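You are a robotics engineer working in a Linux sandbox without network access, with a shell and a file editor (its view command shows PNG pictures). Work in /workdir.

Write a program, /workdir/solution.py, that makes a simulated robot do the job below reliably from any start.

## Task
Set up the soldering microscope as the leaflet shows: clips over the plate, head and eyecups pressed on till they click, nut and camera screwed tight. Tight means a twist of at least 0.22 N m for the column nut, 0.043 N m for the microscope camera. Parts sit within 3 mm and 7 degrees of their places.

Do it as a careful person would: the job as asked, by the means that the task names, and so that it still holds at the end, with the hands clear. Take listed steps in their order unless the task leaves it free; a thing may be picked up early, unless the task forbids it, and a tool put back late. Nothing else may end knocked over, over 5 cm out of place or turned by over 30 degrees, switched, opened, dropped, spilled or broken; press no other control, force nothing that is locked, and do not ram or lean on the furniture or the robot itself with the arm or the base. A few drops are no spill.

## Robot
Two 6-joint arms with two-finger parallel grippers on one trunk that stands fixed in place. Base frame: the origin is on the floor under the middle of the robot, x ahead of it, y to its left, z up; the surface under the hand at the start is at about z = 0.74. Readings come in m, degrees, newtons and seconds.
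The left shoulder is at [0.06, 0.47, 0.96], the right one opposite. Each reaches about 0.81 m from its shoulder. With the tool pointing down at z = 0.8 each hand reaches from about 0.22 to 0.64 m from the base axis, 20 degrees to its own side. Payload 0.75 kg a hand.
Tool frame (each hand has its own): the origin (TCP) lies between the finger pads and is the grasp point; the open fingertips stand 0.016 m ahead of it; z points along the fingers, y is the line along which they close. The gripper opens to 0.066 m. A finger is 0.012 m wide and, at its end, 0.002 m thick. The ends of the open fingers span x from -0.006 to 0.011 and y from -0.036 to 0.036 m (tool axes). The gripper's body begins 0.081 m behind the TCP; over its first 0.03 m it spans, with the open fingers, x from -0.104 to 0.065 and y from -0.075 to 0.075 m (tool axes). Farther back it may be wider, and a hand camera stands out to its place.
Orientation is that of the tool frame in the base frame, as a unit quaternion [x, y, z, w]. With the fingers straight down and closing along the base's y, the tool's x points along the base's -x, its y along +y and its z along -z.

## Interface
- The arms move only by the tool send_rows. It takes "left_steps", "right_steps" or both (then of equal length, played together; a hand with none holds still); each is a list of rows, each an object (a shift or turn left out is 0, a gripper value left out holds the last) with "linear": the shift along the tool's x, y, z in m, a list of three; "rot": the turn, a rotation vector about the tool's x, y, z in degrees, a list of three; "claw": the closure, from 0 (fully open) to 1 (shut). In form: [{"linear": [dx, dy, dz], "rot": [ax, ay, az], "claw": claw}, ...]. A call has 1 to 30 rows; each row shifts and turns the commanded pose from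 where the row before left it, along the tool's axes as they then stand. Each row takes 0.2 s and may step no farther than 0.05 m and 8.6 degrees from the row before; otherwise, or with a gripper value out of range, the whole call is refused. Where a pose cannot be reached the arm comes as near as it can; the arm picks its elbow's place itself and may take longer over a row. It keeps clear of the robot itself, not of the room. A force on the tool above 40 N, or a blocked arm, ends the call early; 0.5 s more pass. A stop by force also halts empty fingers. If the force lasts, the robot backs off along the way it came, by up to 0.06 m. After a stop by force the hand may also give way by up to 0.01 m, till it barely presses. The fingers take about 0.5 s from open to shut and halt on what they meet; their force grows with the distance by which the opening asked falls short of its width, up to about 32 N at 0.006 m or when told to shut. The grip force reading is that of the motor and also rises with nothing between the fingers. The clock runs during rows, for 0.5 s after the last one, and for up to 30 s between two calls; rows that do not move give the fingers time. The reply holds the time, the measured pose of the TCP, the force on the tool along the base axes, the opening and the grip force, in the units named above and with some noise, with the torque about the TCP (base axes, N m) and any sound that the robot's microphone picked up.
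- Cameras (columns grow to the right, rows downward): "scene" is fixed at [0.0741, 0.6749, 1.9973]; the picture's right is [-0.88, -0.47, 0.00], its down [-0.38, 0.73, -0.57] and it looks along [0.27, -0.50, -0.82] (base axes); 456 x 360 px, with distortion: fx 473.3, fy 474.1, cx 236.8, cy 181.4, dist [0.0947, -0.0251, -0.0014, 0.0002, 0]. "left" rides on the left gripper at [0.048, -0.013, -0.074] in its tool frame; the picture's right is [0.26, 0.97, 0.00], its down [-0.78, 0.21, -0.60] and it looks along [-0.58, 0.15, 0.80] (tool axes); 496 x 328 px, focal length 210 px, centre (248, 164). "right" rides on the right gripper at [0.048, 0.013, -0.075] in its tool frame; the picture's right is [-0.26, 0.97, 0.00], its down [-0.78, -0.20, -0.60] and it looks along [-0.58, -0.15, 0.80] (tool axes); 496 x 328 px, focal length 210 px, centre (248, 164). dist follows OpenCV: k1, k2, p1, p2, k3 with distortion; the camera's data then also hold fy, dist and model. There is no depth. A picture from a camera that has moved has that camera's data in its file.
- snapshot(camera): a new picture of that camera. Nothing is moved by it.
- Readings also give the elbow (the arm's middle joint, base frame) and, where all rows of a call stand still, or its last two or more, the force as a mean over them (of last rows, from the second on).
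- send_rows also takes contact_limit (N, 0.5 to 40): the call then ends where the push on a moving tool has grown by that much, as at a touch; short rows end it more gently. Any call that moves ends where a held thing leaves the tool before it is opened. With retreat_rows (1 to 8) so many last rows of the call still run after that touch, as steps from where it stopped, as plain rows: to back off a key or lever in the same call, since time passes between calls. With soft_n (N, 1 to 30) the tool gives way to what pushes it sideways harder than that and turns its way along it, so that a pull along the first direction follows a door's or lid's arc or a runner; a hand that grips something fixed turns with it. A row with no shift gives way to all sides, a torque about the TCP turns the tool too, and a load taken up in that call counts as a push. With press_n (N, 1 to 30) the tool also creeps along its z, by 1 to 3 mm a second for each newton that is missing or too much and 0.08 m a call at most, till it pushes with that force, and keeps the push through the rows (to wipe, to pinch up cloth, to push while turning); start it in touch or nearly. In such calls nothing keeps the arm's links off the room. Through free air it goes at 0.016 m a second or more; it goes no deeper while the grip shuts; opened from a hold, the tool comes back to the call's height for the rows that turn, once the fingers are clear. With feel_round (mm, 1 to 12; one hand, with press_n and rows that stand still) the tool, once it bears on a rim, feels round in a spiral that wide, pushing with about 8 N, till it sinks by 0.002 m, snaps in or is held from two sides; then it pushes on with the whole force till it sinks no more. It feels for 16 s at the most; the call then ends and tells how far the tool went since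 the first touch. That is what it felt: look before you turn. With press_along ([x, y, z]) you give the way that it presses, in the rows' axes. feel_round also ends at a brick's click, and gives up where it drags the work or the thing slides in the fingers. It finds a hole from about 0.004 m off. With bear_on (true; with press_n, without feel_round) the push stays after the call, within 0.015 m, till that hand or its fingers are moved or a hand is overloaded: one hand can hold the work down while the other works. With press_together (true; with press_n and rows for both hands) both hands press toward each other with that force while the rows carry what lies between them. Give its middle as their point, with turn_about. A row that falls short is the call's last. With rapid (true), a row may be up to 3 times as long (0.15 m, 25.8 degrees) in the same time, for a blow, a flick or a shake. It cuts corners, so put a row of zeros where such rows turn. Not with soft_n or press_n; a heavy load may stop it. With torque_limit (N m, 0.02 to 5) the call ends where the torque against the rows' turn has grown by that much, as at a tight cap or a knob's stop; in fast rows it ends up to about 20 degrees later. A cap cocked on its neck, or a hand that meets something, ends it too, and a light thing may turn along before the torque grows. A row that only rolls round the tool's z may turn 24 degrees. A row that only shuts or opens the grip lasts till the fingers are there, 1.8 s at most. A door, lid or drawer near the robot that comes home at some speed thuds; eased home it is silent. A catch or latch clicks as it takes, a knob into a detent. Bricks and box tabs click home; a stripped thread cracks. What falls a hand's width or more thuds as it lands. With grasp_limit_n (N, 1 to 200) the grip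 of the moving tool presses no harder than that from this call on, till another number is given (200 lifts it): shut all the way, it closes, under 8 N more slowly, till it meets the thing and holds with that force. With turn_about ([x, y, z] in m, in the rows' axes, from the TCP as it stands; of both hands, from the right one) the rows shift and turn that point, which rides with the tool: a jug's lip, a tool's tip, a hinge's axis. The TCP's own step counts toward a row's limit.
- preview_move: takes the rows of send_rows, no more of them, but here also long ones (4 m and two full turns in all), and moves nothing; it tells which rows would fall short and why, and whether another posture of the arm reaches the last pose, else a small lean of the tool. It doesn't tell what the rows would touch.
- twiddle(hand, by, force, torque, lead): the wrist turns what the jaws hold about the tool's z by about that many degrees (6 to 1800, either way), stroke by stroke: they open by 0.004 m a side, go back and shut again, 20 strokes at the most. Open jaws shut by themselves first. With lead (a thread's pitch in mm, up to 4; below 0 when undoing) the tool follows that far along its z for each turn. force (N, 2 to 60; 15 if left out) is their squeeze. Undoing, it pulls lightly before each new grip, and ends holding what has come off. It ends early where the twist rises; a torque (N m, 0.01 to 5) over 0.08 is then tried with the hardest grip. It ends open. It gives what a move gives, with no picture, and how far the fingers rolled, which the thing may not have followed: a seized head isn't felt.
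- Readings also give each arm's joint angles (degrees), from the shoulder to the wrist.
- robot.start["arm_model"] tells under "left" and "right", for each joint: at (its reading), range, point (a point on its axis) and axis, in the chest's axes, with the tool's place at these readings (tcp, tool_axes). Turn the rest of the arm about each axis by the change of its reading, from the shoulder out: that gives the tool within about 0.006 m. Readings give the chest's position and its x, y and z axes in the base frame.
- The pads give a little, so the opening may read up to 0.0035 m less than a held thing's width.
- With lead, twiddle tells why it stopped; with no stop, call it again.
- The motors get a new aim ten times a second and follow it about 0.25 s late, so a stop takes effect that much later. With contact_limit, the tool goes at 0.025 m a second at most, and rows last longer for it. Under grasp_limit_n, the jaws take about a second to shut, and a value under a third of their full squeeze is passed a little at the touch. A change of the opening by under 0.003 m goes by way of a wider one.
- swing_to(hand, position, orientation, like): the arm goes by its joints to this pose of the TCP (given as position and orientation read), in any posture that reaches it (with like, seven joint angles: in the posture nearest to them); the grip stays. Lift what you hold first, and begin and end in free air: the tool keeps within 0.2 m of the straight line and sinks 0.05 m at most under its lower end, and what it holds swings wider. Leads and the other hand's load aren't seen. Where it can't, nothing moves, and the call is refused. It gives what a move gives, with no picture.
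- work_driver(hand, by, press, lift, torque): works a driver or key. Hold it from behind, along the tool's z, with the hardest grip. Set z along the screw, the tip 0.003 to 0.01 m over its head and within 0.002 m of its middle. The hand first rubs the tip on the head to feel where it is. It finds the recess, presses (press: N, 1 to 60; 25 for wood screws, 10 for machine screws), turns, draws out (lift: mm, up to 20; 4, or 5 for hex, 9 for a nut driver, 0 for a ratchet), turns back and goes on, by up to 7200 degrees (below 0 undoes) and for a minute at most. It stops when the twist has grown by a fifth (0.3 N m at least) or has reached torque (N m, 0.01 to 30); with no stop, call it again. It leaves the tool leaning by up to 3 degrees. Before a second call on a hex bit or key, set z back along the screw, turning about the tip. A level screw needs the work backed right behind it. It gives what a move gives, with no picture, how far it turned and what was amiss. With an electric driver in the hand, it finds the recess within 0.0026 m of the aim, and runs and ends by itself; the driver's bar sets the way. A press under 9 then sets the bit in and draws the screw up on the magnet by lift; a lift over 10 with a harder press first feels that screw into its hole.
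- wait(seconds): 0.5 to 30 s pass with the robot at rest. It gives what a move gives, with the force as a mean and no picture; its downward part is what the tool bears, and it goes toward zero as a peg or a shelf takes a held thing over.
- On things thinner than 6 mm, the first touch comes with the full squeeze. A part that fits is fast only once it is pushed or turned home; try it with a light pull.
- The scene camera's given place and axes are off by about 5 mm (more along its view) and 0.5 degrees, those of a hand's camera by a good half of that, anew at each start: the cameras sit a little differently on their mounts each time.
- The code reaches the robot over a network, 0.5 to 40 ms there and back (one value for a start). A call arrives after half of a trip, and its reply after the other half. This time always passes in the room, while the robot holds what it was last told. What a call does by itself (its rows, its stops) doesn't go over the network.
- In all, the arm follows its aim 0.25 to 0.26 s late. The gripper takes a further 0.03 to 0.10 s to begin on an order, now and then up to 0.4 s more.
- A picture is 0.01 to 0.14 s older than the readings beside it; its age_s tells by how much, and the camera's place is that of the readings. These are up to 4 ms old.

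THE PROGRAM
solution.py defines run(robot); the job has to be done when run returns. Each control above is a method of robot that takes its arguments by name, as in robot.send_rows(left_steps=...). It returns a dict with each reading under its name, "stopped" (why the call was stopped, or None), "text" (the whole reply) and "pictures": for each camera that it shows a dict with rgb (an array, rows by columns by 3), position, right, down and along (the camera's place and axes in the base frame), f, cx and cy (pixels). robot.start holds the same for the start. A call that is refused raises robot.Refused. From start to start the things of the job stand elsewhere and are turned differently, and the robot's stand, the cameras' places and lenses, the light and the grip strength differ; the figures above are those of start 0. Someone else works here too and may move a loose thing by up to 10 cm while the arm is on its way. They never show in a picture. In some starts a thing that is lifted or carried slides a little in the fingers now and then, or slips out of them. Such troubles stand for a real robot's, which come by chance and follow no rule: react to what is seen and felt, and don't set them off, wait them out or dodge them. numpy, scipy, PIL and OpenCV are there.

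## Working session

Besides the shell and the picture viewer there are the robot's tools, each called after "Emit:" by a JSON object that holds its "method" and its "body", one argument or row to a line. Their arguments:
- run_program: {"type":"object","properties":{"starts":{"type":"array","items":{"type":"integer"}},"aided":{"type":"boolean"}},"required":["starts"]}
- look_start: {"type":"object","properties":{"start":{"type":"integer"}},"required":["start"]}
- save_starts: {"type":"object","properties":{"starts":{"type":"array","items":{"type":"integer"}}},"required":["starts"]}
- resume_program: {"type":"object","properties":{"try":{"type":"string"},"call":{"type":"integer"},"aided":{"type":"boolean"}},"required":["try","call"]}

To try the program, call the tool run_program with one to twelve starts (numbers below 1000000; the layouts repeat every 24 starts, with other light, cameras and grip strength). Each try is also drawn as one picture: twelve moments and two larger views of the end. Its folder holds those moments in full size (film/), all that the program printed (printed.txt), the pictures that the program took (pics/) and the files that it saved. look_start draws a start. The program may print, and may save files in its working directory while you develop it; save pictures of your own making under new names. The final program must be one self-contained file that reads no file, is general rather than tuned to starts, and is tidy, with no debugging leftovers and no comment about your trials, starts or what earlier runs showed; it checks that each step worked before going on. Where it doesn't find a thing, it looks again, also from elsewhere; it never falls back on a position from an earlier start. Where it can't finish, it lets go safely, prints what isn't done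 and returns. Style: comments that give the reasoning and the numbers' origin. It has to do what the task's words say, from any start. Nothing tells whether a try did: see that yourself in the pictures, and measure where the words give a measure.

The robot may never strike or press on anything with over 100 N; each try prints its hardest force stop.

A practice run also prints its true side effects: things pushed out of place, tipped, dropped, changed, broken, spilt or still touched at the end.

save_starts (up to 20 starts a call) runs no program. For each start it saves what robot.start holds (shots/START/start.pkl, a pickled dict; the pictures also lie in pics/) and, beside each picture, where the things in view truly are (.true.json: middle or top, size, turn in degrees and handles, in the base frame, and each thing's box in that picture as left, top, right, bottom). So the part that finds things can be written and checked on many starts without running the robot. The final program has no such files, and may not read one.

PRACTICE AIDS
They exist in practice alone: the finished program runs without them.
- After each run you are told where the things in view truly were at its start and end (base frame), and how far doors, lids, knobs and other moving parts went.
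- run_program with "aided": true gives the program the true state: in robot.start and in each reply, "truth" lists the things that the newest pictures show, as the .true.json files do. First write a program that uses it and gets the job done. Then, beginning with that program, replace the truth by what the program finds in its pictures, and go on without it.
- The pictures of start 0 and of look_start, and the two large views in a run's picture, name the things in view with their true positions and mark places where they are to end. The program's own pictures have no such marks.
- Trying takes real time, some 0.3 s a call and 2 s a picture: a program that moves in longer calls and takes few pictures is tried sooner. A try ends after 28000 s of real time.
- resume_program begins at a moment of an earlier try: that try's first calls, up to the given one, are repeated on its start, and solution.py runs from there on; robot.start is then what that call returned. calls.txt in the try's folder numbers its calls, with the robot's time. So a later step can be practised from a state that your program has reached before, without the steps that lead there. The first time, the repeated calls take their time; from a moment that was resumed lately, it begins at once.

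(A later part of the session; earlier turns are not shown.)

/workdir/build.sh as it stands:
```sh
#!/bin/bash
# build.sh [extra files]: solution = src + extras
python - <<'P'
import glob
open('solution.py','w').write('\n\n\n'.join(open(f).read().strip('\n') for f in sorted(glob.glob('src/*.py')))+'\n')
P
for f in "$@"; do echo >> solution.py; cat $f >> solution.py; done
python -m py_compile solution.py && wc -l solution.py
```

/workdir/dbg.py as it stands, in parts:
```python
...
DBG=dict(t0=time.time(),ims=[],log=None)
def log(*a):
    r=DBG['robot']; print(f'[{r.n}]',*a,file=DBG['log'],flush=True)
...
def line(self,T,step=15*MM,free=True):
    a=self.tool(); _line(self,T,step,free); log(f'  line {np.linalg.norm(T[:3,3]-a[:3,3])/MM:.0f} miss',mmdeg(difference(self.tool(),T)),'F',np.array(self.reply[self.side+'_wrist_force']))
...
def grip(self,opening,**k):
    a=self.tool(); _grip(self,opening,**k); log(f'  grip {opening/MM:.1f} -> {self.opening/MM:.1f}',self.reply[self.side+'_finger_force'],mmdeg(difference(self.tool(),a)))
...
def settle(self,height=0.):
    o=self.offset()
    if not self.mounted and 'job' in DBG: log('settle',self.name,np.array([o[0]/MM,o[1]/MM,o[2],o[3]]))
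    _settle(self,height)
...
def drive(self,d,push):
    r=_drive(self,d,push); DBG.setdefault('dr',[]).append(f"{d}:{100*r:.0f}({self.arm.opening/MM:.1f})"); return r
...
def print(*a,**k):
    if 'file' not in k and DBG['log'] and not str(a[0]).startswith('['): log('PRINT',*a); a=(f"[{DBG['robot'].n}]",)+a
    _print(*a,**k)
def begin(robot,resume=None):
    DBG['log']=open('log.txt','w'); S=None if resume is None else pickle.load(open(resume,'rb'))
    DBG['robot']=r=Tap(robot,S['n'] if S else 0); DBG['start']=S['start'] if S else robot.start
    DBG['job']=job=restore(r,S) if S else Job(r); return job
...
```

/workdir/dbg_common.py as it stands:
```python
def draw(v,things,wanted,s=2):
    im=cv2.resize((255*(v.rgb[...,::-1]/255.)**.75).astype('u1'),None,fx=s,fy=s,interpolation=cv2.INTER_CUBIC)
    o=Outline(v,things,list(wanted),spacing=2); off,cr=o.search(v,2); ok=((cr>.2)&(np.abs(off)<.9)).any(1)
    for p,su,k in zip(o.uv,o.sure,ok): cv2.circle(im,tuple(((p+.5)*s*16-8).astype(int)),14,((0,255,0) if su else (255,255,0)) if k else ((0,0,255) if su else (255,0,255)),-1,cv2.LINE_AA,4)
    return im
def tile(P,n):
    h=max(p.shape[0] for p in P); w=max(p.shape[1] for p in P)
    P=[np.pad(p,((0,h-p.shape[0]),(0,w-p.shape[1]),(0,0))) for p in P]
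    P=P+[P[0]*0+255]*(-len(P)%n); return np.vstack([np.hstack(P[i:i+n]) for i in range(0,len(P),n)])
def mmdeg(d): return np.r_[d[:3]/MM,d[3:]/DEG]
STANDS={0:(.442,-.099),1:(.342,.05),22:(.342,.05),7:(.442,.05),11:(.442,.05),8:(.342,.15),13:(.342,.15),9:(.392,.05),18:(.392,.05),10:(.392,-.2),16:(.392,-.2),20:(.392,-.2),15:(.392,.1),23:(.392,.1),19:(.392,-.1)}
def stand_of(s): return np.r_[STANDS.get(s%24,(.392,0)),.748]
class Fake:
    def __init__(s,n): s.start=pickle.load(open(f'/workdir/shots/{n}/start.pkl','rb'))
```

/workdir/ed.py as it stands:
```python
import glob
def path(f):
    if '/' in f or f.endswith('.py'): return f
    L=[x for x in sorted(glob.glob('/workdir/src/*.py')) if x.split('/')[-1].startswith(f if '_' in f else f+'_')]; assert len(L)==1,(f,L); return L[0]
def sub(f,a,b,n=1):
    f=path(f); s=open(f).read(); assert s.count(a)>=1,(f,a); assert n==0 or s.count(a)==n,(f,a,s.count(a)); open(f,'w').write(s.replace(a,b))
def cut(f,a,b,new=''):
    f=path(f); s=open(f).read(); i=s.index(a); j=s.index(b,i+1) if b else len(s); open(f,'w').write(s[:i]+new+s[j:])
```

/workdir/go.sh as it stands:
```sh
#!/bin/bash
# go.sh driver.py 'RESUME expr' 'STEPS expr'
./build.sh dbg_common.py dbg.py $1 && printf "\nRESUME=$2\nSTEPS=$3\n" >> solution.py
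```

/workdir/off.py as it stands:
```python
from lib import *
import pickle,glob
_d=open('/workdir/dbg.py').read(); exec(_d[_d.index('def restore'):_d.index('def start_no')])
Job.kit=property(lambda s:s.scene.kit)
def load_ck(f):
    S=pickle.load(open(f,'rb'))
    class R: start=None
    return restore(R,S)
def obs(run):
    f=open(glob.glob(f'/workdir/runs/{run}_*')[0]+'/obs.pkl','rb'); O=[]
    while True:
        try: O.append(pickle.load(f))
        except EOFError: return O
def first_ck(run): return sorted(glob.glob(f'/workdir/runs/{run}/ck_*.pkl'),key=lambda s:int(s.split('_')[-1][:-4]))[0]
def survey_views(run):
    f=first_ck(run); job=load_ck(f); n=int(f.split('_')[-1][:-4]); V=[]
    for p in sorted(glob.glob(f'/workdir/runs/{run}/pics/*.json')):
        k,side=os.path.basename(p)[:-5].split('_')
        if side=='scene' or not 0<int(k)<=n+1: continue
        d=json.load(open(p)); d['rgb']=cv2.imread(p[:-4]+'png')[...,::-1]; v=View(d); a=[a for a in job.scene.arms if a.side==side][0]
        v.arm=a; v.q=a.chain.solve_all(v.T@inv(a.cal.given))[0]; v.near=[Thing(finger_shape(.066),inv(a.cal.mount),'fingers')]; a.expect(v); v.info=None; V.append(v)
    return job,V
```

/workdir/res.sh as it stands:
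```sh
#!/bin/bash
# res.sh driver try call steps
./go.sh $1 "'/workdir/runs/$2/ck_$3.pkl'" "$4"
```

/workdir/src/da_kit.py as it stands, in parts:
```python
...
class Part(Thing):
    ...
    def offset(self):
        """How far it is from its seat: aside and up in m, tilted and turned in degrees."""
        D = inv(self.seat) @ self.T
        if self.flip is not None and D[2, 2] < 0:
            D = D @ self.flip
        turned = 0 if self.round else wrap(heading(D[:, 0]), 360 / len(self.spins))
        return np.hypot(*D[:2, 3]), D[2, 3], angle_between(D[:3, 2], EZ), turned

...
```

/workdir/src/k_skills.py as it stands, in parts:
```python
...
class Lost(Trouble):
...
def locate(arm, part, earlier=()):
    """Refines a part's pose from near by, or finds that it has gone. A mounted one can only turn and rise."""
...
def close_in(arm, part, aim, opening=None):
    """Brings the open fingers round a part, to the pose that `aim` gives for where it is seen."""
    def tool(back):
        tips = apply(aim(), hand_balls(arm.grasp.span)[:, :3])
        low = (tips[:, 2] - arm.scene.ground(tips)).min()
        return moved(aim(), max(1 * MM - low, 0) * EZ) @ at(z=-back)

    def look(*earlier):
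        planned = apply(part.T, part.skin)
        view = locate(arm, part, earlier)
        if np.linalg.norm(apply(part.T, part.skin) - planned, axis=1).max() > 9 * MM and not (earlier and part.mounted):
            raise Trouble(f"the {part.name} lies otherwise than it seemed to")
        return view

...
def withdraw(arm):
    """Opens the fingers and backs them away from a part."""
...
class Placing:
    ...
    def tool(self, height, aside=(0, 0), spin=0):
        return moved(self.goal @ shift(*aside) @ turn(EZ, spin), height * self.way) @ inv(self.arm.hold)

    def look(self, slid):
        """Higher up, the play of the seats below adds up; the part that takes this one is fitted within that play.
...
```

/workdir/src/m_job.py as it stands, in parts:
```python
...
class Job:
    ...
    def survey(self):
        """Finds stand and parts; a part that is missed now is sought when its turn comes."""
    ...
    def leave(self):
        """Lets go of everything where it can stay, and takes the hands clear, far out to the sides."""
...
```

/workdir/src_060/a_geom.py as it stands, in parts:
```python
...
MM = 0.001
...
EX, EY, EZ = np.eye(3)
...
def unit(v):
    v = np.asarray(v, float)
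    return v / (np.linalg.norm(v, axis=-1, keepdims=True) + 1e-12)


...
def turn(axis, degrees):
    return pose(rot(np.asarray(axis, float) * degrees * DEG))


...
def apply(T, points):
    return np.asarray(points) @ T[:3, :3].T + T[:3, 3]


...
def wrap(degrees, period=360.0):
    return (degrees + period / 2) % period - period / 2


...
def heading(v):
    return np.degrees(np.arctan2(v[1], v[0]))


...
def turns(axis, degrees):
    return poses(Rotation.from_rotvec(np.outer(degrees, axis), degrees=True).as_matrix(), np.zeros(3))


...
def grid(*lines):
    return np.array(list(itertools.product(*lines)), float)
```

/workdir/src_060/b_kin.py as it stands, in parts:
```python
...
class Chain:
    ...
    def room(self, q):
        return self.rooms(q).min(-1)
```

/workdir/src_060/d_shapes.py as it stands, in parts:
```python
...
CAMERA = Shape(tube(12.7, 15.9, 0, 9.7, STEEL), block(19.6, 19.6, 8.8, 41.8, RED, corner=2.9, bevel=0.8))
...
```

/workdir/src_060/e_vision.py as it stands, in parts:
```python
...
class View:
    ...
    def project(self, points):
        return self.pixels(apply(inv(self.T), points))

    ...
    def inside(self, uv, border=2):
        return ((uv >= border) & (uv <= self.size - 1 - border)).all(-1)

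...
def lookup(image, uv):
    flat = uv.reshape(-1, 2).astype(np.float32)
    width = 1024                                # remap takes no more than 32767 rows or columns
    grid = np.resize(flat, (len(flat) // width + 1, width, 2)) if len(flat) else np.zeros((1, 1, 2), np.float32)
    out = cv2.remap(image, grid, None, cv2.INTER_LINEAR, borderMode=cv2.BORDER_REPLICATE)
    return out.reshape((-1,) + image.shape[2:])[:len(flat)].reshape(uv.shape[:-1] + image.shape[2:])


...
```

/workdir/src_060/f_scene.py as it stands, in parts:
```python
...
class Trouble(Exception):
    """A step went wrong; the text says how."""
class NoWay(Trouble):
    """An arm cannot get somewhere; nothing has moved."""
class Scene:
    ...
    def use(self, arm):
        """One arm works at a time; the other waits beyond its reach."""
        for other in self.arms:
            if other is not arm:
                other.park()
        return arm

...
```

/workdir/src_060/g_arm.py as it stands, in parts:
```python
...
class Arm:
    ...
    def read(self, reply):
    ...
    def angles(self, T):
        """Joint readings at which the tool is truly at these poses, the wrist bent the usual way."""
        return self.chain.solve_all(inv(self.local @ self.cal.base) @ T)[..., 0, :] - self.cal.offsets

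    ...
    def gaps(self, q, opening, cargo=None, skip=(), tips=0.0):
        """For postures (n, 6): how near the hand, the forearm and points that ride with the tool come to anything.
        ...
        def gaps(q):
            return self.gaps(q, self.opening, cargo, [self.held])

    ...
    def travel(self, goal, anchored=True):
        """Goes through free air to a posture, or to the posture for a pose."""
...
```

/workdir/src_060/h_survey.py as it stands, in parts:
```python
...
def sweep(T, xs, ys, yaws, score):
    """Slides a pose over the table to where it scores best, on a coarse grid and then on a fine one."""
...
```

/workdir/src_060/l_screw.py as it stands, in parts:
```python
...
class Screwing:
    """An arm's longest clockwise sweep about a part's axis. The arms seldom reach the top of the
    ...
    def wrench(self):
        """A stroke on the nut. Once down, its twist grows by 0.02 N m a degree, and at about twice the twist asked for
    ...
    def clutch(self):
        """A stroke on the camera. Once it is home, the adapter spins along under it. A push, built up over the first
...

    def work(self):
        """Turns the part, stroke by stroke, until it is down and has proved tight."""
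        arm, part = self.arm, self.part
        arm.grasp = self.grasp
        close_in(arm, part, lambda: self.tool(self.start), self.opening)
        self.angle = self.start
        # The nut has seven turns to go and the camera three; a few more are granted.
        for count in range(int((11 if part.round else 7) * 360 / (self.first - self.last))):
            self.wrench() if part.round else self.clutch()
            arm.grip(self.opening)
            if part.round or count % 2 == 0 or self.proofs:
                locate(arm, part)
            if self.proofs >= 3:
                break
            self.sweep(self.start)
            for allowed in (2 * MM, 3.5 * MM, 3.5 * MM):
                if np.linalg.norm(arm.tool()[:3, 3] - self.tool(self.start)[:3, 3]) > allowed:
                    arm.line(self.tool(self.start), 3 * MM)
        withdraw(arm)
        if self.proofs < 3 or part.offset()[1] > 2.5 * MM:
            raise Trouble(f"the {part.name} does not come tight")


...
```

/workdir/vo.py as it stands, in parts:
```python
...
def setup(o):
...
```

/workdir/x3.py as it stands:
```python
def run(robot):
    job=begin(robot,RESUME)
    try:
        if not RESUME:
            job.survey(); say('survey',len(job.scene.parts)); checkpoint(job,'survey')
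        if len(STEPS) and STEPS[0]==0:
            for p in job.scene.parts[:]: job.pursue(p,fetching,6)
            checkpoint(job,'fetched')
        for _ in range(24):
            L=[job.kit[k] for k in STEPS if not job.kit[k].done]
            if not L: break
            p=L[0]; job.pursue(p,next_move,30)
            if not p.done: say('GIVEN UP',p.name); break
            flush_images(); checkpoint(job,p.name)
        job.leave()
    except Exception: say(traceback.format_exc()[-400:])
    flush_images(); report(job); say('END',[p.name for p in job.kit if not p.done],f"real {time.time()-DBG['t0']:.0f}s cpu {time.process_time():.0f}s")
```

```bash
cd /workdir; cat vo.py | head -30; grep -n "def lookup" -A6 src/*.py; grep -n "def grid" -A4 src/*.py; grep -n "def wrap" -A4 src/*.py; grep -n "def heading" -A4 src/*.py; tail -20 runs/059_start64/log.txt | cut -c1-220; ls -t v | head -3
```

```text
# vo.py RUN call call ... : raw picture and overlay of logged observations
from off import *
import sys
exec(open('dbg_common.py').read())
run=sys.argv[1]; ns=[int(a) for a in sys.argv[2:]]
f=open(f'/workdir/runs/{run}/obs.pkl','rb'); O=[]
while True:
    try: O.append(pickle.load(f))
    except EOFError: break
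cks=sorted(glob.glob(f'runs/{run}/ck_*.pkl'),key=lambda s:int(s.split('_')[-1][:-4]))
job=load_ck(cks[0]); sc=job.scene; K=job.kit
def setup(o):
    for p in K: p.fasten(None)
    sc.stand.T=o['stand']; sc.parts=[]
    for p,(T,ins,m) in zip(K,o['parts']):
        p.T=T
        if m: p.fasten(p.parent)
        if ins: sc.parts.append(p)
    v=View.__new__(View); v.rgb,v.f,v.centre,v.T,v.info,v.prior=[o[k] for k in('rgb','f','centre','T','info','prior')]; v.size=np.array(v.rgb.shape[1::-1])
    v.near=[Thing(finger_shape(o['opening']),inv(o['mount']),'fingers')]
    held=None if o['held'] is None else K[o['held']]
    if held: v.near.append(Thing(held.shape,inv(o['mount'])@o['hold']))
    return v,held
if __name__=='__main__':
    P=[]
    for o in O:
        if o['n'] in ns:
            v,held=setup(o)
            raw=cv2.resize((255*(v.rgb[...,::-1]/255.)**.6).astype('u1'),None,fx=3,fy=3,interpolation=cv2.INTER_CUBIC)
            im=draw(v,[t for t in sc.things if t is not held],[K[k] for k in o['loose']]+v.near[1:]+sc.marks+[p for p in sc.parts if p.mounted],3)
src/e_vision.py:48:def lookup(image, uv):
src/e_vision.py-49-    flat = uv.reshape(-1, 2).astype(np.float32)
src/e_vision.py-50-    width = 1024                                # remap takes no more than 32767 rows or columns
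src/e_vision.py-51-    grid = np.resize(flat, (len(flat) // width + 1, width, 2)) if len(flat) else np.zeros((1, 1, 2), np.float32)
src/e_vision.py-52-    out = cv2.remap(image, grid, None, cv2.INTER_LINEAR, borderMode=cv2.BORDER_REPLICATE)
src/e_vision.py-53-    return out.reshape((-1,) + image.shape[2:])[:len(flat)].reshape(uv.shape[:-1] + image.shape[2:])
src/e_vision.py-54-
src/a_geom.py:121:def grid(*lines):
src/a_geom.py-122-    return np.array(list(itertools.product(*lines)), float)
src/a_geom.py:88:def wrap(degrees, period=360.0):
src/a_geom.py-89-    return (degrees + period / 2) % period - period / 2
src/a_geom.py-90-
src/a_geom.py-91-
src/a_geom.py-92-def align(a, b):
src/a_geom.py:101:def heading(v):
src/a_geom.py-102-    return np.degrees(np.arctan2(v[1], v[0]))
src/a_geom.py-103-
src/a_geom.py-104-
src/a_geom.py-105-def poses(R, p):
[1093]   line 12 miss [-0.4 -0.2 -1.1 -0.3  0.4  0.1] F [-7.2 -5.9 -4.2]
[1094]   line 29 miss [-0.2 -0.4 -0.9 -0.3  0.4  0.2] F [-6.2 -5.7 -4.7]
[1094] CHECKPOINT microscope camera real 1637s cpu 141s
[1096]    stage plate off seat [0. 0. 0.] tilt 0.0
[1096]    stage clip off seat [0. 0. 0.] tilt 0.0
[1096]    stage clip off seat [ 0. -0.  0.] tilt 0.0
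[1096]    long spacer off seat [ 0.  0. -0.] tilt 0.0
[1096]    focus arm off seat [-0.3 -1.8  0.4] tilt 0.2
[1096]    red collar off seat [-0.  0. -0.] tilt 0.0
[1096]    column nut off seat [-0.  0. -0.] tilt 0.0
[1096]    ring light off seat [-0. -0.  0.] tilt 0.0
[1096]    zoom body off seat [-0.  -0.1 -0. ] tilt 0.0
[1096]    microscope head off seat [-0.4 -0.4  0.3] tilt 1.3
[1096]    eyepiece off seat [-0.1 -0.6  0.1] tilt 0.1
[1096]    eyepiece off seat [-0.4 -1.  -0.4] tilt 0.0
[1096]    eyecup off seat [-0. -0. -0.] tilt 0.0
[1096]    eyecup off seat [-0. -0. -0.] tilt 0.0
[1096]    camera adapter off seat [ 0.  -0.5 -0. ] tilt 0.0
[1096]    microscope camera off seat [ 0. -0. -0.] tilt 0.0
[1096] END [] real 1639s cpu 141s
a.jpg
a2.jpg
a1.jpg
```

View /workdir/v/a.jpg

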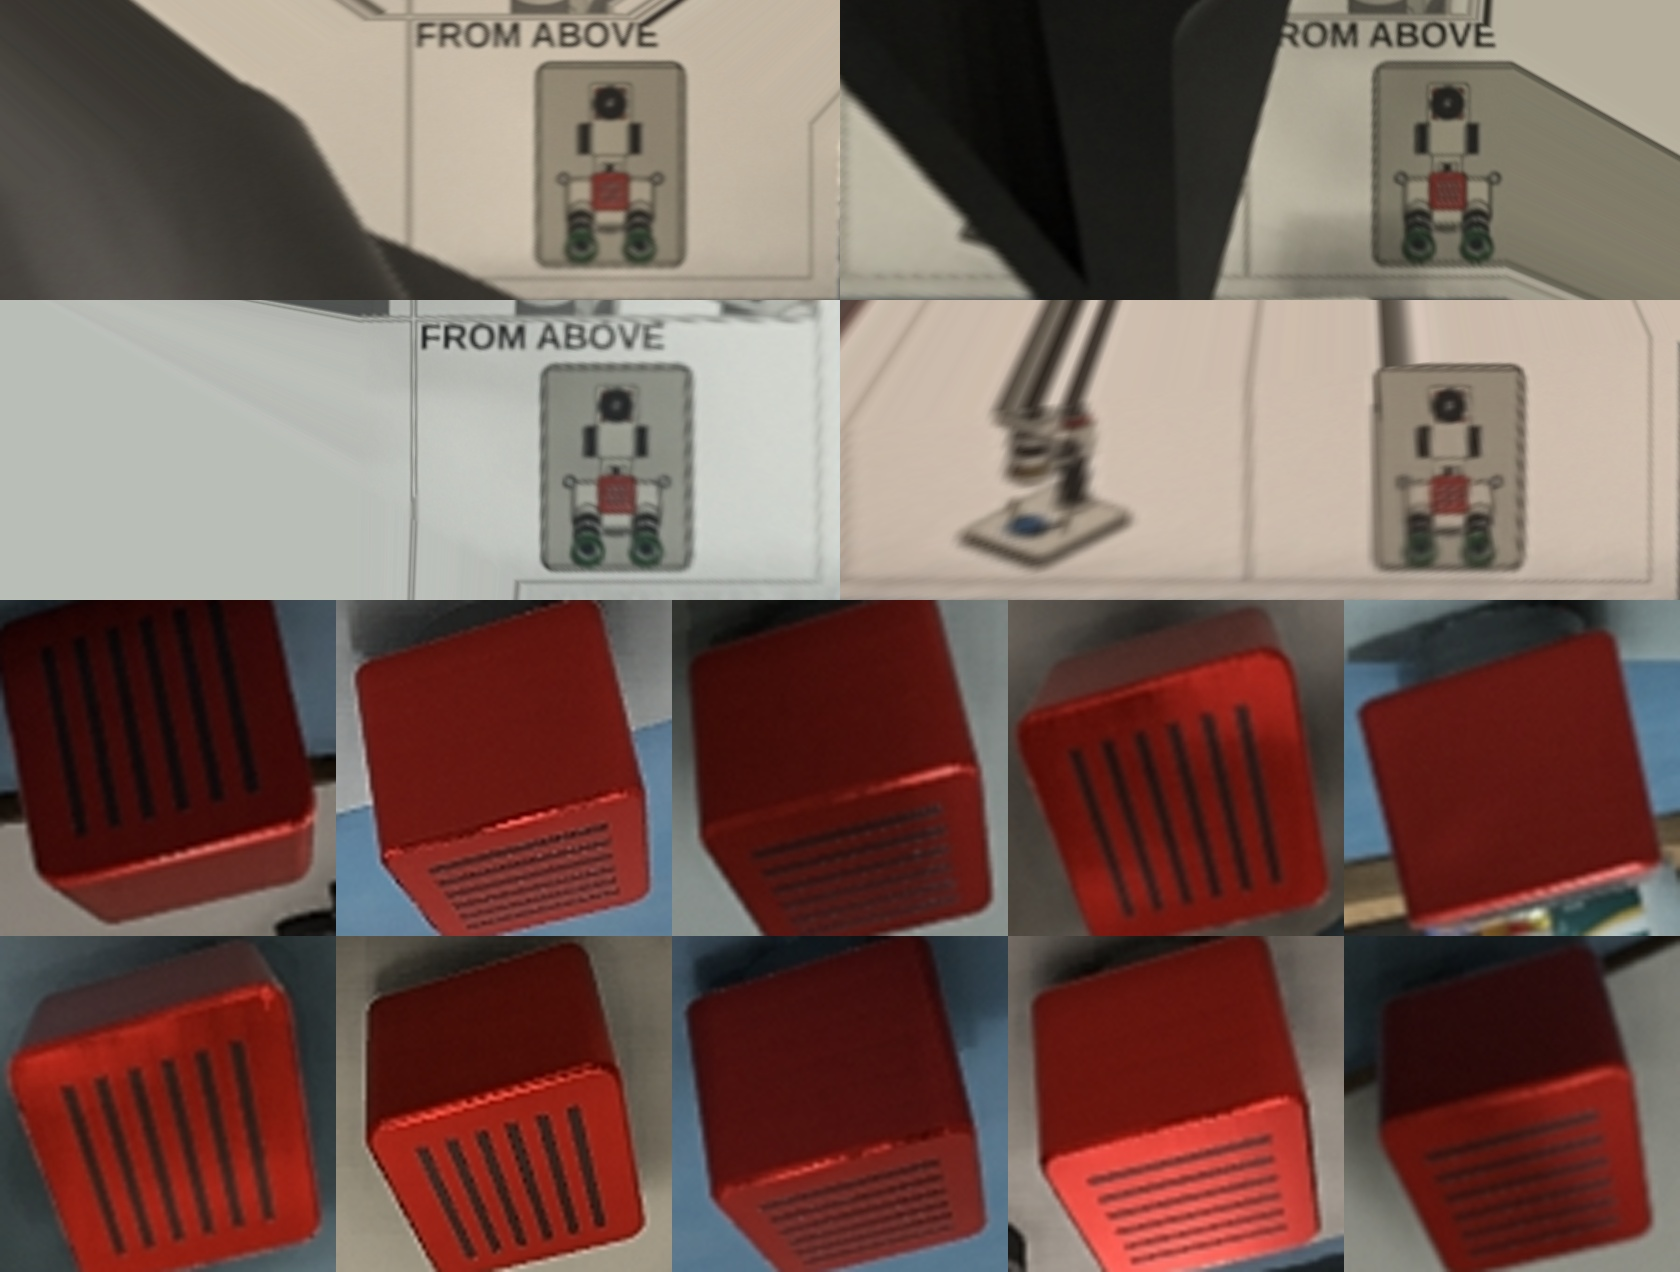

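```bash
cd /workdir; cat > t80.py <<'E'
import sys
sys.argv=[sys.argv[0],sys.argv[1]]
exec(open('vo.py').read().split("if __name__")[0])
for o in O:
    if o['loose']==[15] and o['parts'][15][2] and o['held'] is None:
        v,held=setup(o); part=K[15]
        spots=apply(part.T,grid(range(-11,12),range(-11,12),[41.8])*MM)
        uv=v.project(spots)
        red=lookup(v.rgb,uv)[:,0].reshape(23,23).astype(float)
        a,b=[np.abs(np.diff(red.mean(k))).mean() for k in (0,1)]
        T=[x['yaw'] for x in o['truth'] if x['name']==part.name]
        h=heading(part.T[:,0])+90*(b>a)
        print(run,o['n'],f'{a:.1f} {b:.1f} inside {v.inside(uv).mean():.2f} vents {h%180:.0f} truth',T, f'{wrap(h-T[0],180):.1f}' if T else '')
E
for r in 059_start64 059_start50 059_start55 059_start58 059_start62; do python t80.py $r; done 2>&1 | cut -c1-120
```

```text
059_start64 974 23.1 1.4 inside 1.00 vents 44 truth [45.0] -0.7
059_start64 976 20.4 0.8 inside 1.00 vents 44 truth [45.0] -0.9
059_start64 985 24.8 0.8 inside 1.00 vents 120 truth [-60.0] -0.3
059_start64 1004 23.7 0.8 inside 1.00 vents 119 truth [-61.0] 0.2
059_start64 1024 21.8 0.8 inside 1.00 vents 119 truth [-61.0] -0.1
059_start64 1043 24.1 0.9 inside 1.00 vents 120 truth [-60.0] -0.4
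059_start64 1062 26.3 0.9 inside 1.00 vents 120 truth [-60.0] 0.5
059_start64 1081 23.4 0.9 inside 1.00 vents 120 truth [-60.0] 0.2
059_start64 1092 24.0 0.8 inside 1.00 vents 120 truth [120.0] -0.2
059_start50 879 1.1 36.8 inside 1.00 vents 148 truth [-31.0] -0.8
059_start50 881 1.0 38.1 inside 1.00 vents 148 truth [-31.0] -1.3
059_start50 889 0.3 28.4 inside 1.00 vents 79 truth [-101.0] -0.3
059_start50 902 0.6 30.0 inside 1.00 vents 78 truth [78.0] 0.2
059_start50 915 0.7 31.1 inside 1.00 vents 79 truth [-101.0] -0.5
059_start50 929 0.7 31.5 inside 1.00 vents 78 truth [78.0] -0.2
059_start50 942 0.6 29.7 inside 1.00 vents 78 truth [-102.0] -0.2
059_start50 955 0.6 30.8 inside 1.00 vents 78 truth [78.0] -0.2
059_start50 968 0.5 31.1 inside 1.00 vents 79 truth [-101.0] 0.1
059_start50 975 1.8 22.9 inside 1.00 vents 168 truth [168.0] 0.1
059_start55 806 1.4 44.5 inside 1.00 vents 149 truth [149.0] -0.2
059_start55 808 1.1 42.7 inside 1.00 vents 149 truth [149.0] -0.2
059_start55 815 0.7 35.9 inside 1.00 vents 93 truth [93.0] 0.4
059_start55 828 0.6 33.8 inside 1.00 vents 94 truth [-86.0] -0.2
059_start55 841 0.6 35.3 inside 1.00 vents 93 truth [93.0] 0.2
059_start55 854 0.6 34.4 inside 1.00 vents 92 truth [-88.0] 0.3
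059_start55 867 0.7 33.1 inside 1.00 vents 93 truth [92.0] 0.6
059_start55 880 0.5 33.9 inside 1.00 vents 92 truth [-88.0] 0.2
059_start55 893 0.6 34.9 inside 1.00 vents 94 truth [94.0] 0.1
059_start55 900 0.9 24.9 inside 1.00 vents 5 truth [4.0] 0.5
059_start58 934 28.0 1.4 inside 1.00 vents 47 truth [-133.0] 0.1
059_start58 936 21.4 1.0 inside 1.00 vents 47 truth [-133.0] -0.1
059_start58 945 25.9 1.0 inside 1.00 vents 117 truth [117.0] 0.2
059_start58 964 26.2 1.1 inside 1.00 vents 117 truth [117.0] -0.1
059_start58 985 25.9 1.0 inside 1.00 vents 117 truth [117.0] -0.3
059_start58 1004 24.4 1.0 inside 1.00 vents 117 truth [117.0] 0.0
059_start58 1023 25.6 1.1 inside 1.00 vents 117 truth [117.0] -0.0
059_start58 1043 23.8 1.0 inside 1.00 vents 117 truth [117.0] 0.4
059_start58 1054 28.0 1.1 inside 1.00 vents 117 truth [-63.0] 0.2
059_start62 973 17.8 1.1 inside 1.00 vents 61 truth [61.0] -0.2
059_start62 975 18.3 1.3 inside 1.00 vents 61 truth [61.0] -0.4
059_start62 984 17.7 1.3 inside 1.00 vents 61 truth [61.0] -0.4
059_start62 986 19.5 1.1 inside 1.00 vents 61 truth [61.0] -0.5
059_start62 993 15.7 1.0 inside 1.00 vents 177 truth [-3.0] 0.0
059_start62 1006 15.4 1.3 inside 1.00 vents 175 truth [175.0] 0.2
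059_start62 1019 16.3 1.1 inside 1.00 vents 175 truth [-5.0] 0.1
059_start62 1033 16.3 1.1 inside 1.00 vents 175 truth [174.0] 0.6
059_start62 1046 14.9 0.8 inside 1.00 vents 174 truth [-6.0] 0.4
059_start62 1060 16.5 1.6 inside 1.00 vents 175 truth [174.0] 0.5
059_start62 1073 16.3 1.7 inside 1.00 vents 178 truth [-2.0] -0.0
059_start62 1080 32.5 0.7 inside 1.00 vents 88 truth [-92.0] -0.0
```

```bash
cd /workdir; ls -t t*.py | head -4; cat $(ls -t t*.py | sed -n 2p); grep -n "def outlooks" -A22 src/h_survey.py; grep -n "def tour" -A25 src/h_survey.py; grep -n "def plan_survey" -A25 src/h_survey.py
```

```text
t80.py
t75.py
t74.py
t73.py
import sys
A=sys.argv[1:]; sys.argv=sys.argv[:1]
src=open('vh.py').read(); __name__='x'; exec(src)
P=[]; Q=[]
for run in sorted(sum([glob.glob('runs/'+a+'*') for a in A],[])):
    run=run[5:]; job2,V=survey_views(run); L0=job2.scene.leaflet.T
    g=grid([0],np.linspace(70,-210,840),np.linspace(100,0,300)); X=apply(L0@turn(EY,30),g*MM); c=apply(L0@turn(EY,30),np.array([[0,-135,20],[0,-135,70]])*MM)
    O=load_obs(run); best=None
    for v in V+[setup(o)[0] for o in O]:
        L=apply(inv(v.T),c); u,w=(L[:,k]/L[:,2] for k in(0,1))
        if (v.inside(v.pixels(L))&(L[:,2]>.05)&((w<-.28)|(abs(u)<.24))).all() and len(v.near)==1:
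            s=np.linalg.norm(np.diff(v.pixels(L),axis=0))
            if best is None or s>best[0]: best=(s,v)
    if best: v=best[1]; P.append((best[0],lookup(v.rgb,v.project(X)).reshape(840,300,3).transpose(1,0,2)[...,::-1].astype('u1')))
    o=[o for o in O if o['loose']==[15]][:1]
    if o and len(Q)<10:
        v,h=setup(o[0]); x,y=(v.project(K[15].middle)-45).astype(int).clip(0); Q.append(cv2.resize(v.rgb[y:y+90,x:x+90,::-1],(336,336),interpolation=cv2.INTER_CUBIC))
P.sort(key=lambda p:-p[0])
cv2.imwrite('v/a.jpg',np.vstack([tile([p[1] for p in P[:4]],2),tile(Q,5)]))
66:def outlooks(arm, centres, distances, rng):
67-    """Free postures from which the hand's camera looks at these points from various sides."""
68-    count = len(centres)
69-    outward = np.degrees(np.arctan2(*(centres - arm.chain.shoulder)[:, 1::-1].T))
70-    T = (turns(EZ, outward + rng.uniform(-70, 70, count)) @ turns(EY, 180 - rng.uniform(-15, 55, count))
71-         @ turns(EZ, rng.uniform(-100, 100, count)))
72-    ray = arm.cal.mount[:3, :3] @ unit([0, -0.45, 1])
73-    T[:, :3, 3] = centres - np.einsum("nij,nj->ni", T[:, :3, :3], arm.cal.mount[:3, 3] + np.outer(distances, ray))
74-    q = arm.angles(T)
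75-    return q[(arm.room(q) > 8) & (np.abs(q[:, 3]) < 80 * DEG) & (np.abs(q[:, 5]) < 130 * DEG)]
76-
77-
78-def plan_survey(arms, scene, spots, views, count, distances, rng):
79-    """Postures that, added to some views, see each of the spots from near by and from several sides."""
80-    def sightings(arm, q):
81-        seen, offsets = in_sight(arm, q, spots)
82-        far, ray = np.linalg.norm(offsets, axis=2), unit(offsets)
83-        return (np.eye(3) - ray[..., None] * ray[..., None, :]) * (seen * (0.3 / np.maximum(far, 0.2)) ** 3)[..., None, None]
84-
85-    options, gains, balls = [], [], hand_balls(Arm.WIDEST)
86-    for arm in arms:
87-        q = outlooks(arm, spots[rng.integers(len(spots), size=2500)], rng.uniform(*distances, 2500), rng)
88-        # Parts may stand anywhere: the hand stays 25 mm above the tallest.
126:def tour(scene, planned):
127-    """Takes a picture from each planned posture."""
128-    views = []
129-    for arm in sorted(scene.arms, key=lambda arm: arm.parked):
130-        for k, posture in enumerate(in_turn([q for owner, q in planned if owner is arm], arm.q)):
131-            try:
132-                scene.use(arm).travel(posture, anchored=k == 0)
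133-            except NoWay:
134-                continue
135-            views.append(arm.look())
136-            orient(views[-1], scene)
137-    for view in views:
138-        view.arm.expect(view)
139-        view.info = None
140-    return views
141-
142-
143-def find_trunk(views, scene):
144-    """The scene's axes are those in which the scene camera has placed the board, some 20 mm off the base's.
145-    The arms' feet and then the beam's edges tell where the trunk stands in them."""
146-    scene.trunk.T = pose(None, scene.chest + np.mean([arm.cal.values[:3] for arm in scene.arms], 0))
147-    fit(views, scene.things, {scene.trunk: information(scene.trunk.T, (8, 0.1, 1), (0.01, 0.01, 0.5))}, (), (12, 8, 4, 2))
148-
149-
150-def bench_spots(scene):
151-    spots = apply(scene.board.T, grid(np.arange(*WORK_X, .045)[:-1] + .03, np.arange(*WORK_Y, .045)[:-2] + .05, [0.02]))
78:def plan_survey(arms, scene, spots, views, count, distances, rng):
79-    """Postures that, added to some views, see each of the spots from near by and from several sides."""
80-    def sightings(arm, q):
81-        seen, offsets = in_sight(arm, q, spots)
82-        far, ray = np.linalg.norm(offsets, axis=2), unit(offsets)
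83-        return (np.eye(3) - ray[..., None] * ray[..., None, :]) * (seen * (0.3 / np.maximum(far, 0.2)) ** 3)[..., None, None]
84-
85-    options, gains, balls = [], [], hand_balls(Arm.WIDEST)
86-    for arm in arms:
87-        q = outlooks(arm, spots[rng.integers(len(spots), size=2500)], rng.uniform(*distances, 2500), rng)
88-        # Parts may stand anywhere: the hand stays 25 mm above the tallest.
89-        q = q[(carry(arm.cal.tool(q), balls[:, :3])[..., 2] - balls[:, 3]).min(1) > TABLE_Z + 0.123][:300]
90-        q = q[arm.gaps(q, Arm.WIDEST) > 25 * MM]
91-        gains.append(sightings(arm, q))
92-        options += [(arm, posture) for posture in q]
93-    gains, chosen = np.concatenate(gains), []
94-    known = sum((sightings(view.arm, view.q[None])[0] for view in views), np.tile(0.3 * np.eye(3), (len(spots), 1, 1)))
95-    for _ in range(min(count, len(options))):
96-        best = np.trace(np.linalg.inv(known + gains), axis1=2, axis2=3).sum(1).argmin()
97-        known, gains[best] = known + gains[best], 0
98-        chosen.append(options[best])
99-    return chosen
100-
101-
102-def in_turn(postures, start):
103-    """Orders postures so that each is near the one before."""
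```

```bash
cd /workdir; cat > x9.py <<'E'
def run(robot):
    job=begin(robot,None); job.survey(); sc=job.scene; rng=job.rng
    F=sc.leaflet.T@turn(EY,30); c=apply(F,np.array([0,-135,38])*MM); n=0
    for arm in sc.arms[::-1]:
        N=40000
        T=turns(EZ,rng.uniform(-60,60,N))@turns(EY,180-rng.uniform(20,110,N))@turns(EZ,rng.uniform(-60,60,N))
        ray=arm.cal.mount[:3,:3]@unit([0,-0.4,1]); d=rng.uniform(.06,.16,N)
        T[:,:3,3]=c-np.einsum("nij,nj->ni",T[:,:3,:3],arm.cal.mount[:3,3]+np.outer(d,ray))
        q=arm.angles(T); ok=arm.room(q)>8; q,d=q[ok][:3000],d[ok][:3000]
        if not len(q): continue
        ok=arm.gaps(q,arm.opening)>20*MM; q,d=q[ok],d[ok]
        E=arm.cal.tool(q)@arm.cal.mount; m=np.abs(unit(E[:,:3,3]-c)@F[:3,0])/d
        for k in np.argsort(-m)[:2]:
            try: sc.use(arm).travel(q[k])
            except Trouble as t: print(t); continue
            v=arm.look(); x,y=v.project(c).astype(int); print(arm.side,d[k],m[k],x,y)
            g=grid([0],np.linspace(-90,-180,720),np.linspace(90,0,720)); X=apply(F,g*MM)
            cv2.imwrite(f'leaf{n}.jpg',lookup(v.rgb,v.project(X)).reshape(720,720,3).transpose(1,0,2)[...,::-1].astype('u1')); n+=1
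    job.leave()
E
./go.sh x9.py None '[]'
```

```text
3064 solution.py
```

Emit:
{"method": "run_program", "body": {
  "starts": [64],
  "aided": true
}}

```text
start 64: the program ran to its end; ended at 207 s after 105 calls; force stops 0; side effects: none; picture: runs/061_start64/film.png
truly, at the start (base frame, m): stage plate middle [0.265, 0.019, 0.753], turned 118.0 degrees; stage clip middle [0.512, 0.238, 0.745], turned -104.0 degrees; stage clip middle [0.278, 0.118, 0.753], turned 126.0 degrees; long spacer middle [0.599, -0.175, 0.757], turned 81.0 degrees; focus arm middle [0.444, 0.036, 0.773], turned -90.0 degrees; red collar middle [0.543, -0.232, 0.752], turned 175.0 degrees; ring light middle [0.44, 0.243, 0.754], turned 179.0 degrees; zoom body middle [0.449, -0.056, 0.793], turned 44.0 degrees; eyepiece middle [0.41, -0.321, 0.773], turned -73.0 degrees; eyepiece middle [0.354, -0.463, 0.773], turned 74.0 degrees; camera adapter middle [0.267, -0.554, 0.776], turned 48.0 degrees; column nut middle [0.438, 0.111, 0.756], turned -150.0 degrees; microscope head middle [0.422, -0.573, 0.784], turned 4.0 degrees; eyecup middle [0.596, -0.401, 0.748], turned 137.0 degrees; eyecup middle [0.409, -0.45, 0.756], turned -2.0 degrees; microscope camera middle [0.577, -0.56, 0.761], turned 22.0 degrees
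truly, at the end (base frame, m): stage plate middle [0.265, 0.019, 0.753], turned 118.0 degrees; stage clip middle [0.278, 0.118, 0.753], turned 126.0 degrees; long spacer middle [0.599, -0.175, 0.757], turned 81.0 degrees; focus arm middle [0.444, 0.036, 0.773], turned -90.0 degrees; red collar middle [0.543, -0.232, 0.752], turned 175.0 degrees; ring light middle [0.44, 0.243, 0.754], turned 179.0 degrees; zoom body middle [0.449, -0.056, 0.793], turned 44.0 degrees; eyepiece middle [0.41, -0.321, 0.773], turned -73.0 degrees; eyepiece middle [0.354, -0.463, 0.773], turned 74.0 degrees; camera adapter middle [0.267, -0.554, 0.776], turned 48.0 degrees; microscope head middle [0.422, -0.573, 0.784], turned 4.0 degrees; eyecup middle [0.409, -0.45, 0.756], turned -2.0 degrees; microscope camera middle [0.577, -0.56, 0.761], turned 22.0 degrees
[89] right 0.13842769882630757 6.913887565999517 244 78
[92] right 0.14087630529327202 6.823968806011108 247 81
[97] left 0.1261355427760094 7.8314084150328345 253 84
[100] left 0.12750643821759705 7.766359217082973 247 78
```

```bash
cd /workdir; python -c "
import cv2,numpy as np
I=[cv2.imread(f'runs/061_start64/leaf{k}.jpg') for k in range(4)]
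cv2.imwrite('v/a.jpg',np.vstack([np.hstack(I[:2]),np.hstack(I[2:])]))"
```

```text
(no output)
```

View /workdir/v/a.jpg

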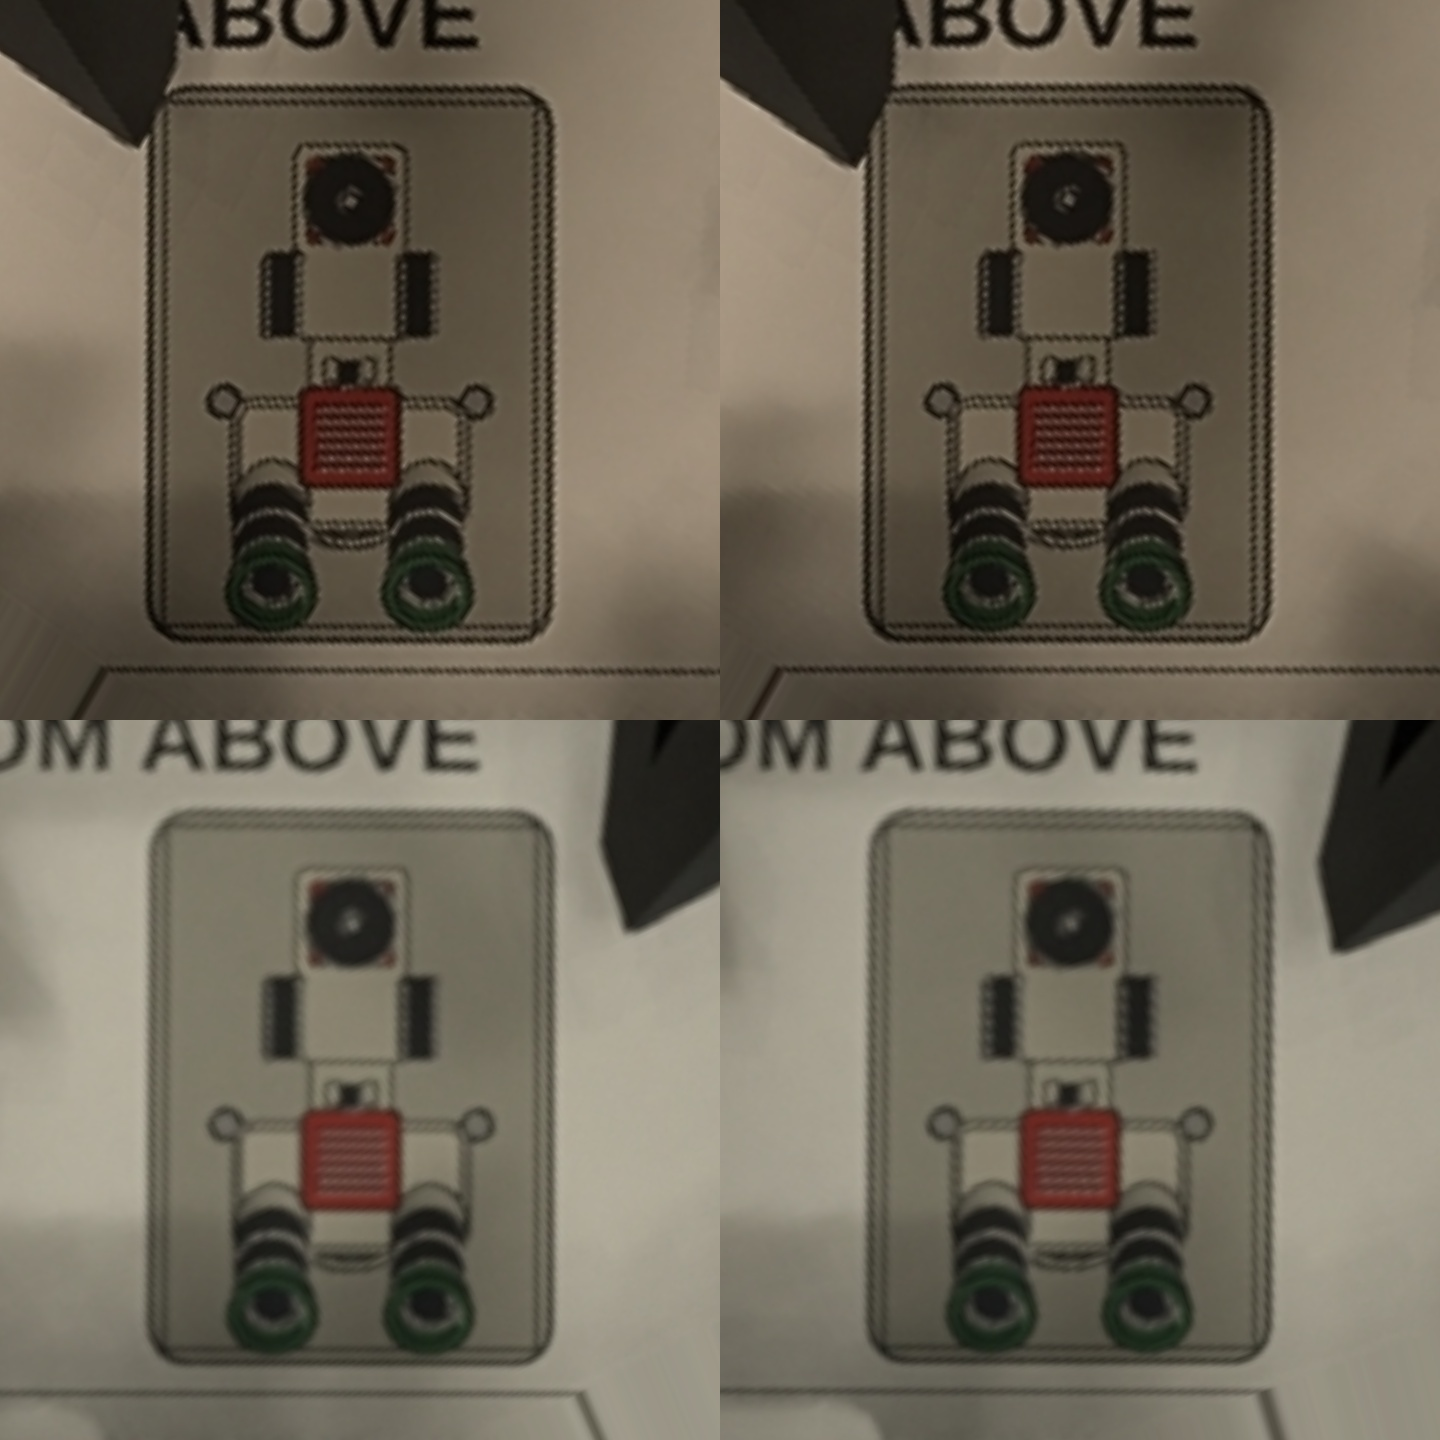

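```bash
cd /workdir; cat > e.py <<'E'
from ed import *
cut('l_sc','    def work(self):',None,'''    def go_back(self):
        """Takes the open fingers to where the next stroke begins."""
        arm = self.arm
        self.sweep(self.start)
        for allowed in (2 * MM, 3.5 * MM, 3.5 * MM):
            if np.linalg.norm(arm.tool()[:3, 3] - self.tool(self.start)[:3, 3]) > allowed:
                arm.line(self.tool(self.start), 3 * MM)

    def tighten(self):
        """Turns the part, stroke by stroke, until it is down and has proved tight."""
        arm, part = self.arm, self.part
        # The nut has seven turns to go and the camera three; a few more are granted.
        for count in range(int((11 if part.round else 7) * 360 / (self.first - self.last))):
            self.wrench() if part.round else self.clutch()
            arm.grip(self.opening)
            if part.round or count % 2 == 0 or self.proofs:
                locate(arm, part)
            if self.proofs >= 3:
                break
            self.go_back()
        if self.proofs < 3 or part.offset()[1] > 2.5 * MM:
            raise Trouble(f"the {part.name} does not come tight")

    def square(self):
        """In the leaflet the vents in the camera's top run across the stand. Turning on to there, clockwise
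        and with the adapter spinning along, leaves the thread as tight as it is."""
        arm, part = self.arm, self.part
        top = grid(range(-11, 12), range(-11, 12), [41.8]) * MM
        for _ in range(8):
            view = locate(arm, part)
            red = lookup(view.rgb, view.project(apply(part.T, top)))[:, 0].reshape(23, 23)
            vents = np.argmax([np.abs(np.diff(red.mean(axis))).sum() for axis in (0, 1)])       # a mean along them keeps their contrast
            beyond = wrap(heading(part.T[:, vents]) - heading(arm.scene.stand.T[:, 1]), 180)
            if abs(beyond) < 3:
                return
            self.go_back()
            arm.grip(0, newtons=15)
            self.drive(beyond % 180, 8)
            arm.grip(self.opening)
        raise Trouble(f"the {part.name} does not come square")


def screw_home(scene, part):
    screwing = max((Screwing(arm, part) for arm in scene.arms), key=lambda one: one.merit)
    if not screwing.merit:
        raise NoWay(f"no hand can turn the {part.name}")
    arm = scene.use(screwing.arm)
    arm.grasp = screwing.grasp
    close_in(arm, part, lambda: screwing.tool(screwing.start), screwing.opening)
    screwing.angle = screwing.start
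    screwing.tighten()
    if part.shape is CAMERA:
        screwing.square()
    withdraw(arm)
    part.settle()
    part.done = True
''')
E
python e.py; cat >> dbg.py <<'E'
_go_back=Screwing.go_back
def go_back(self):
    if sys._getframe(1).f_code.co_name=='square': log('SQUARE beyond',round(sys._getframe(1).f_locals['beyond'],1),'start',round(self.start),self.first,self.last,[x['yaw'] for x in DBG['robot'].truth or [] if x['name'] in(self.part.name,self.part.parent.name)])
    _go_back(self)
Screwing.go_back=go_back
E
grep CHECKP runs/059_start50/log.txt | tail -3; ./res.sh x3.py 059_start64 945 '[15]'
```

```text
[823] CHECKPOINT eyecup real 1124s cpu 104s
[849] CHECKPOINT camera adapter real 1148s cpu 107s
[977] CHECKPOINT microscope camera real 1332s cpu 113s
3092 solution.py
```

```bash
cd /workdir; ./go.sh x3.py None 'range(16)'
```

```text
3092 solution.py
```

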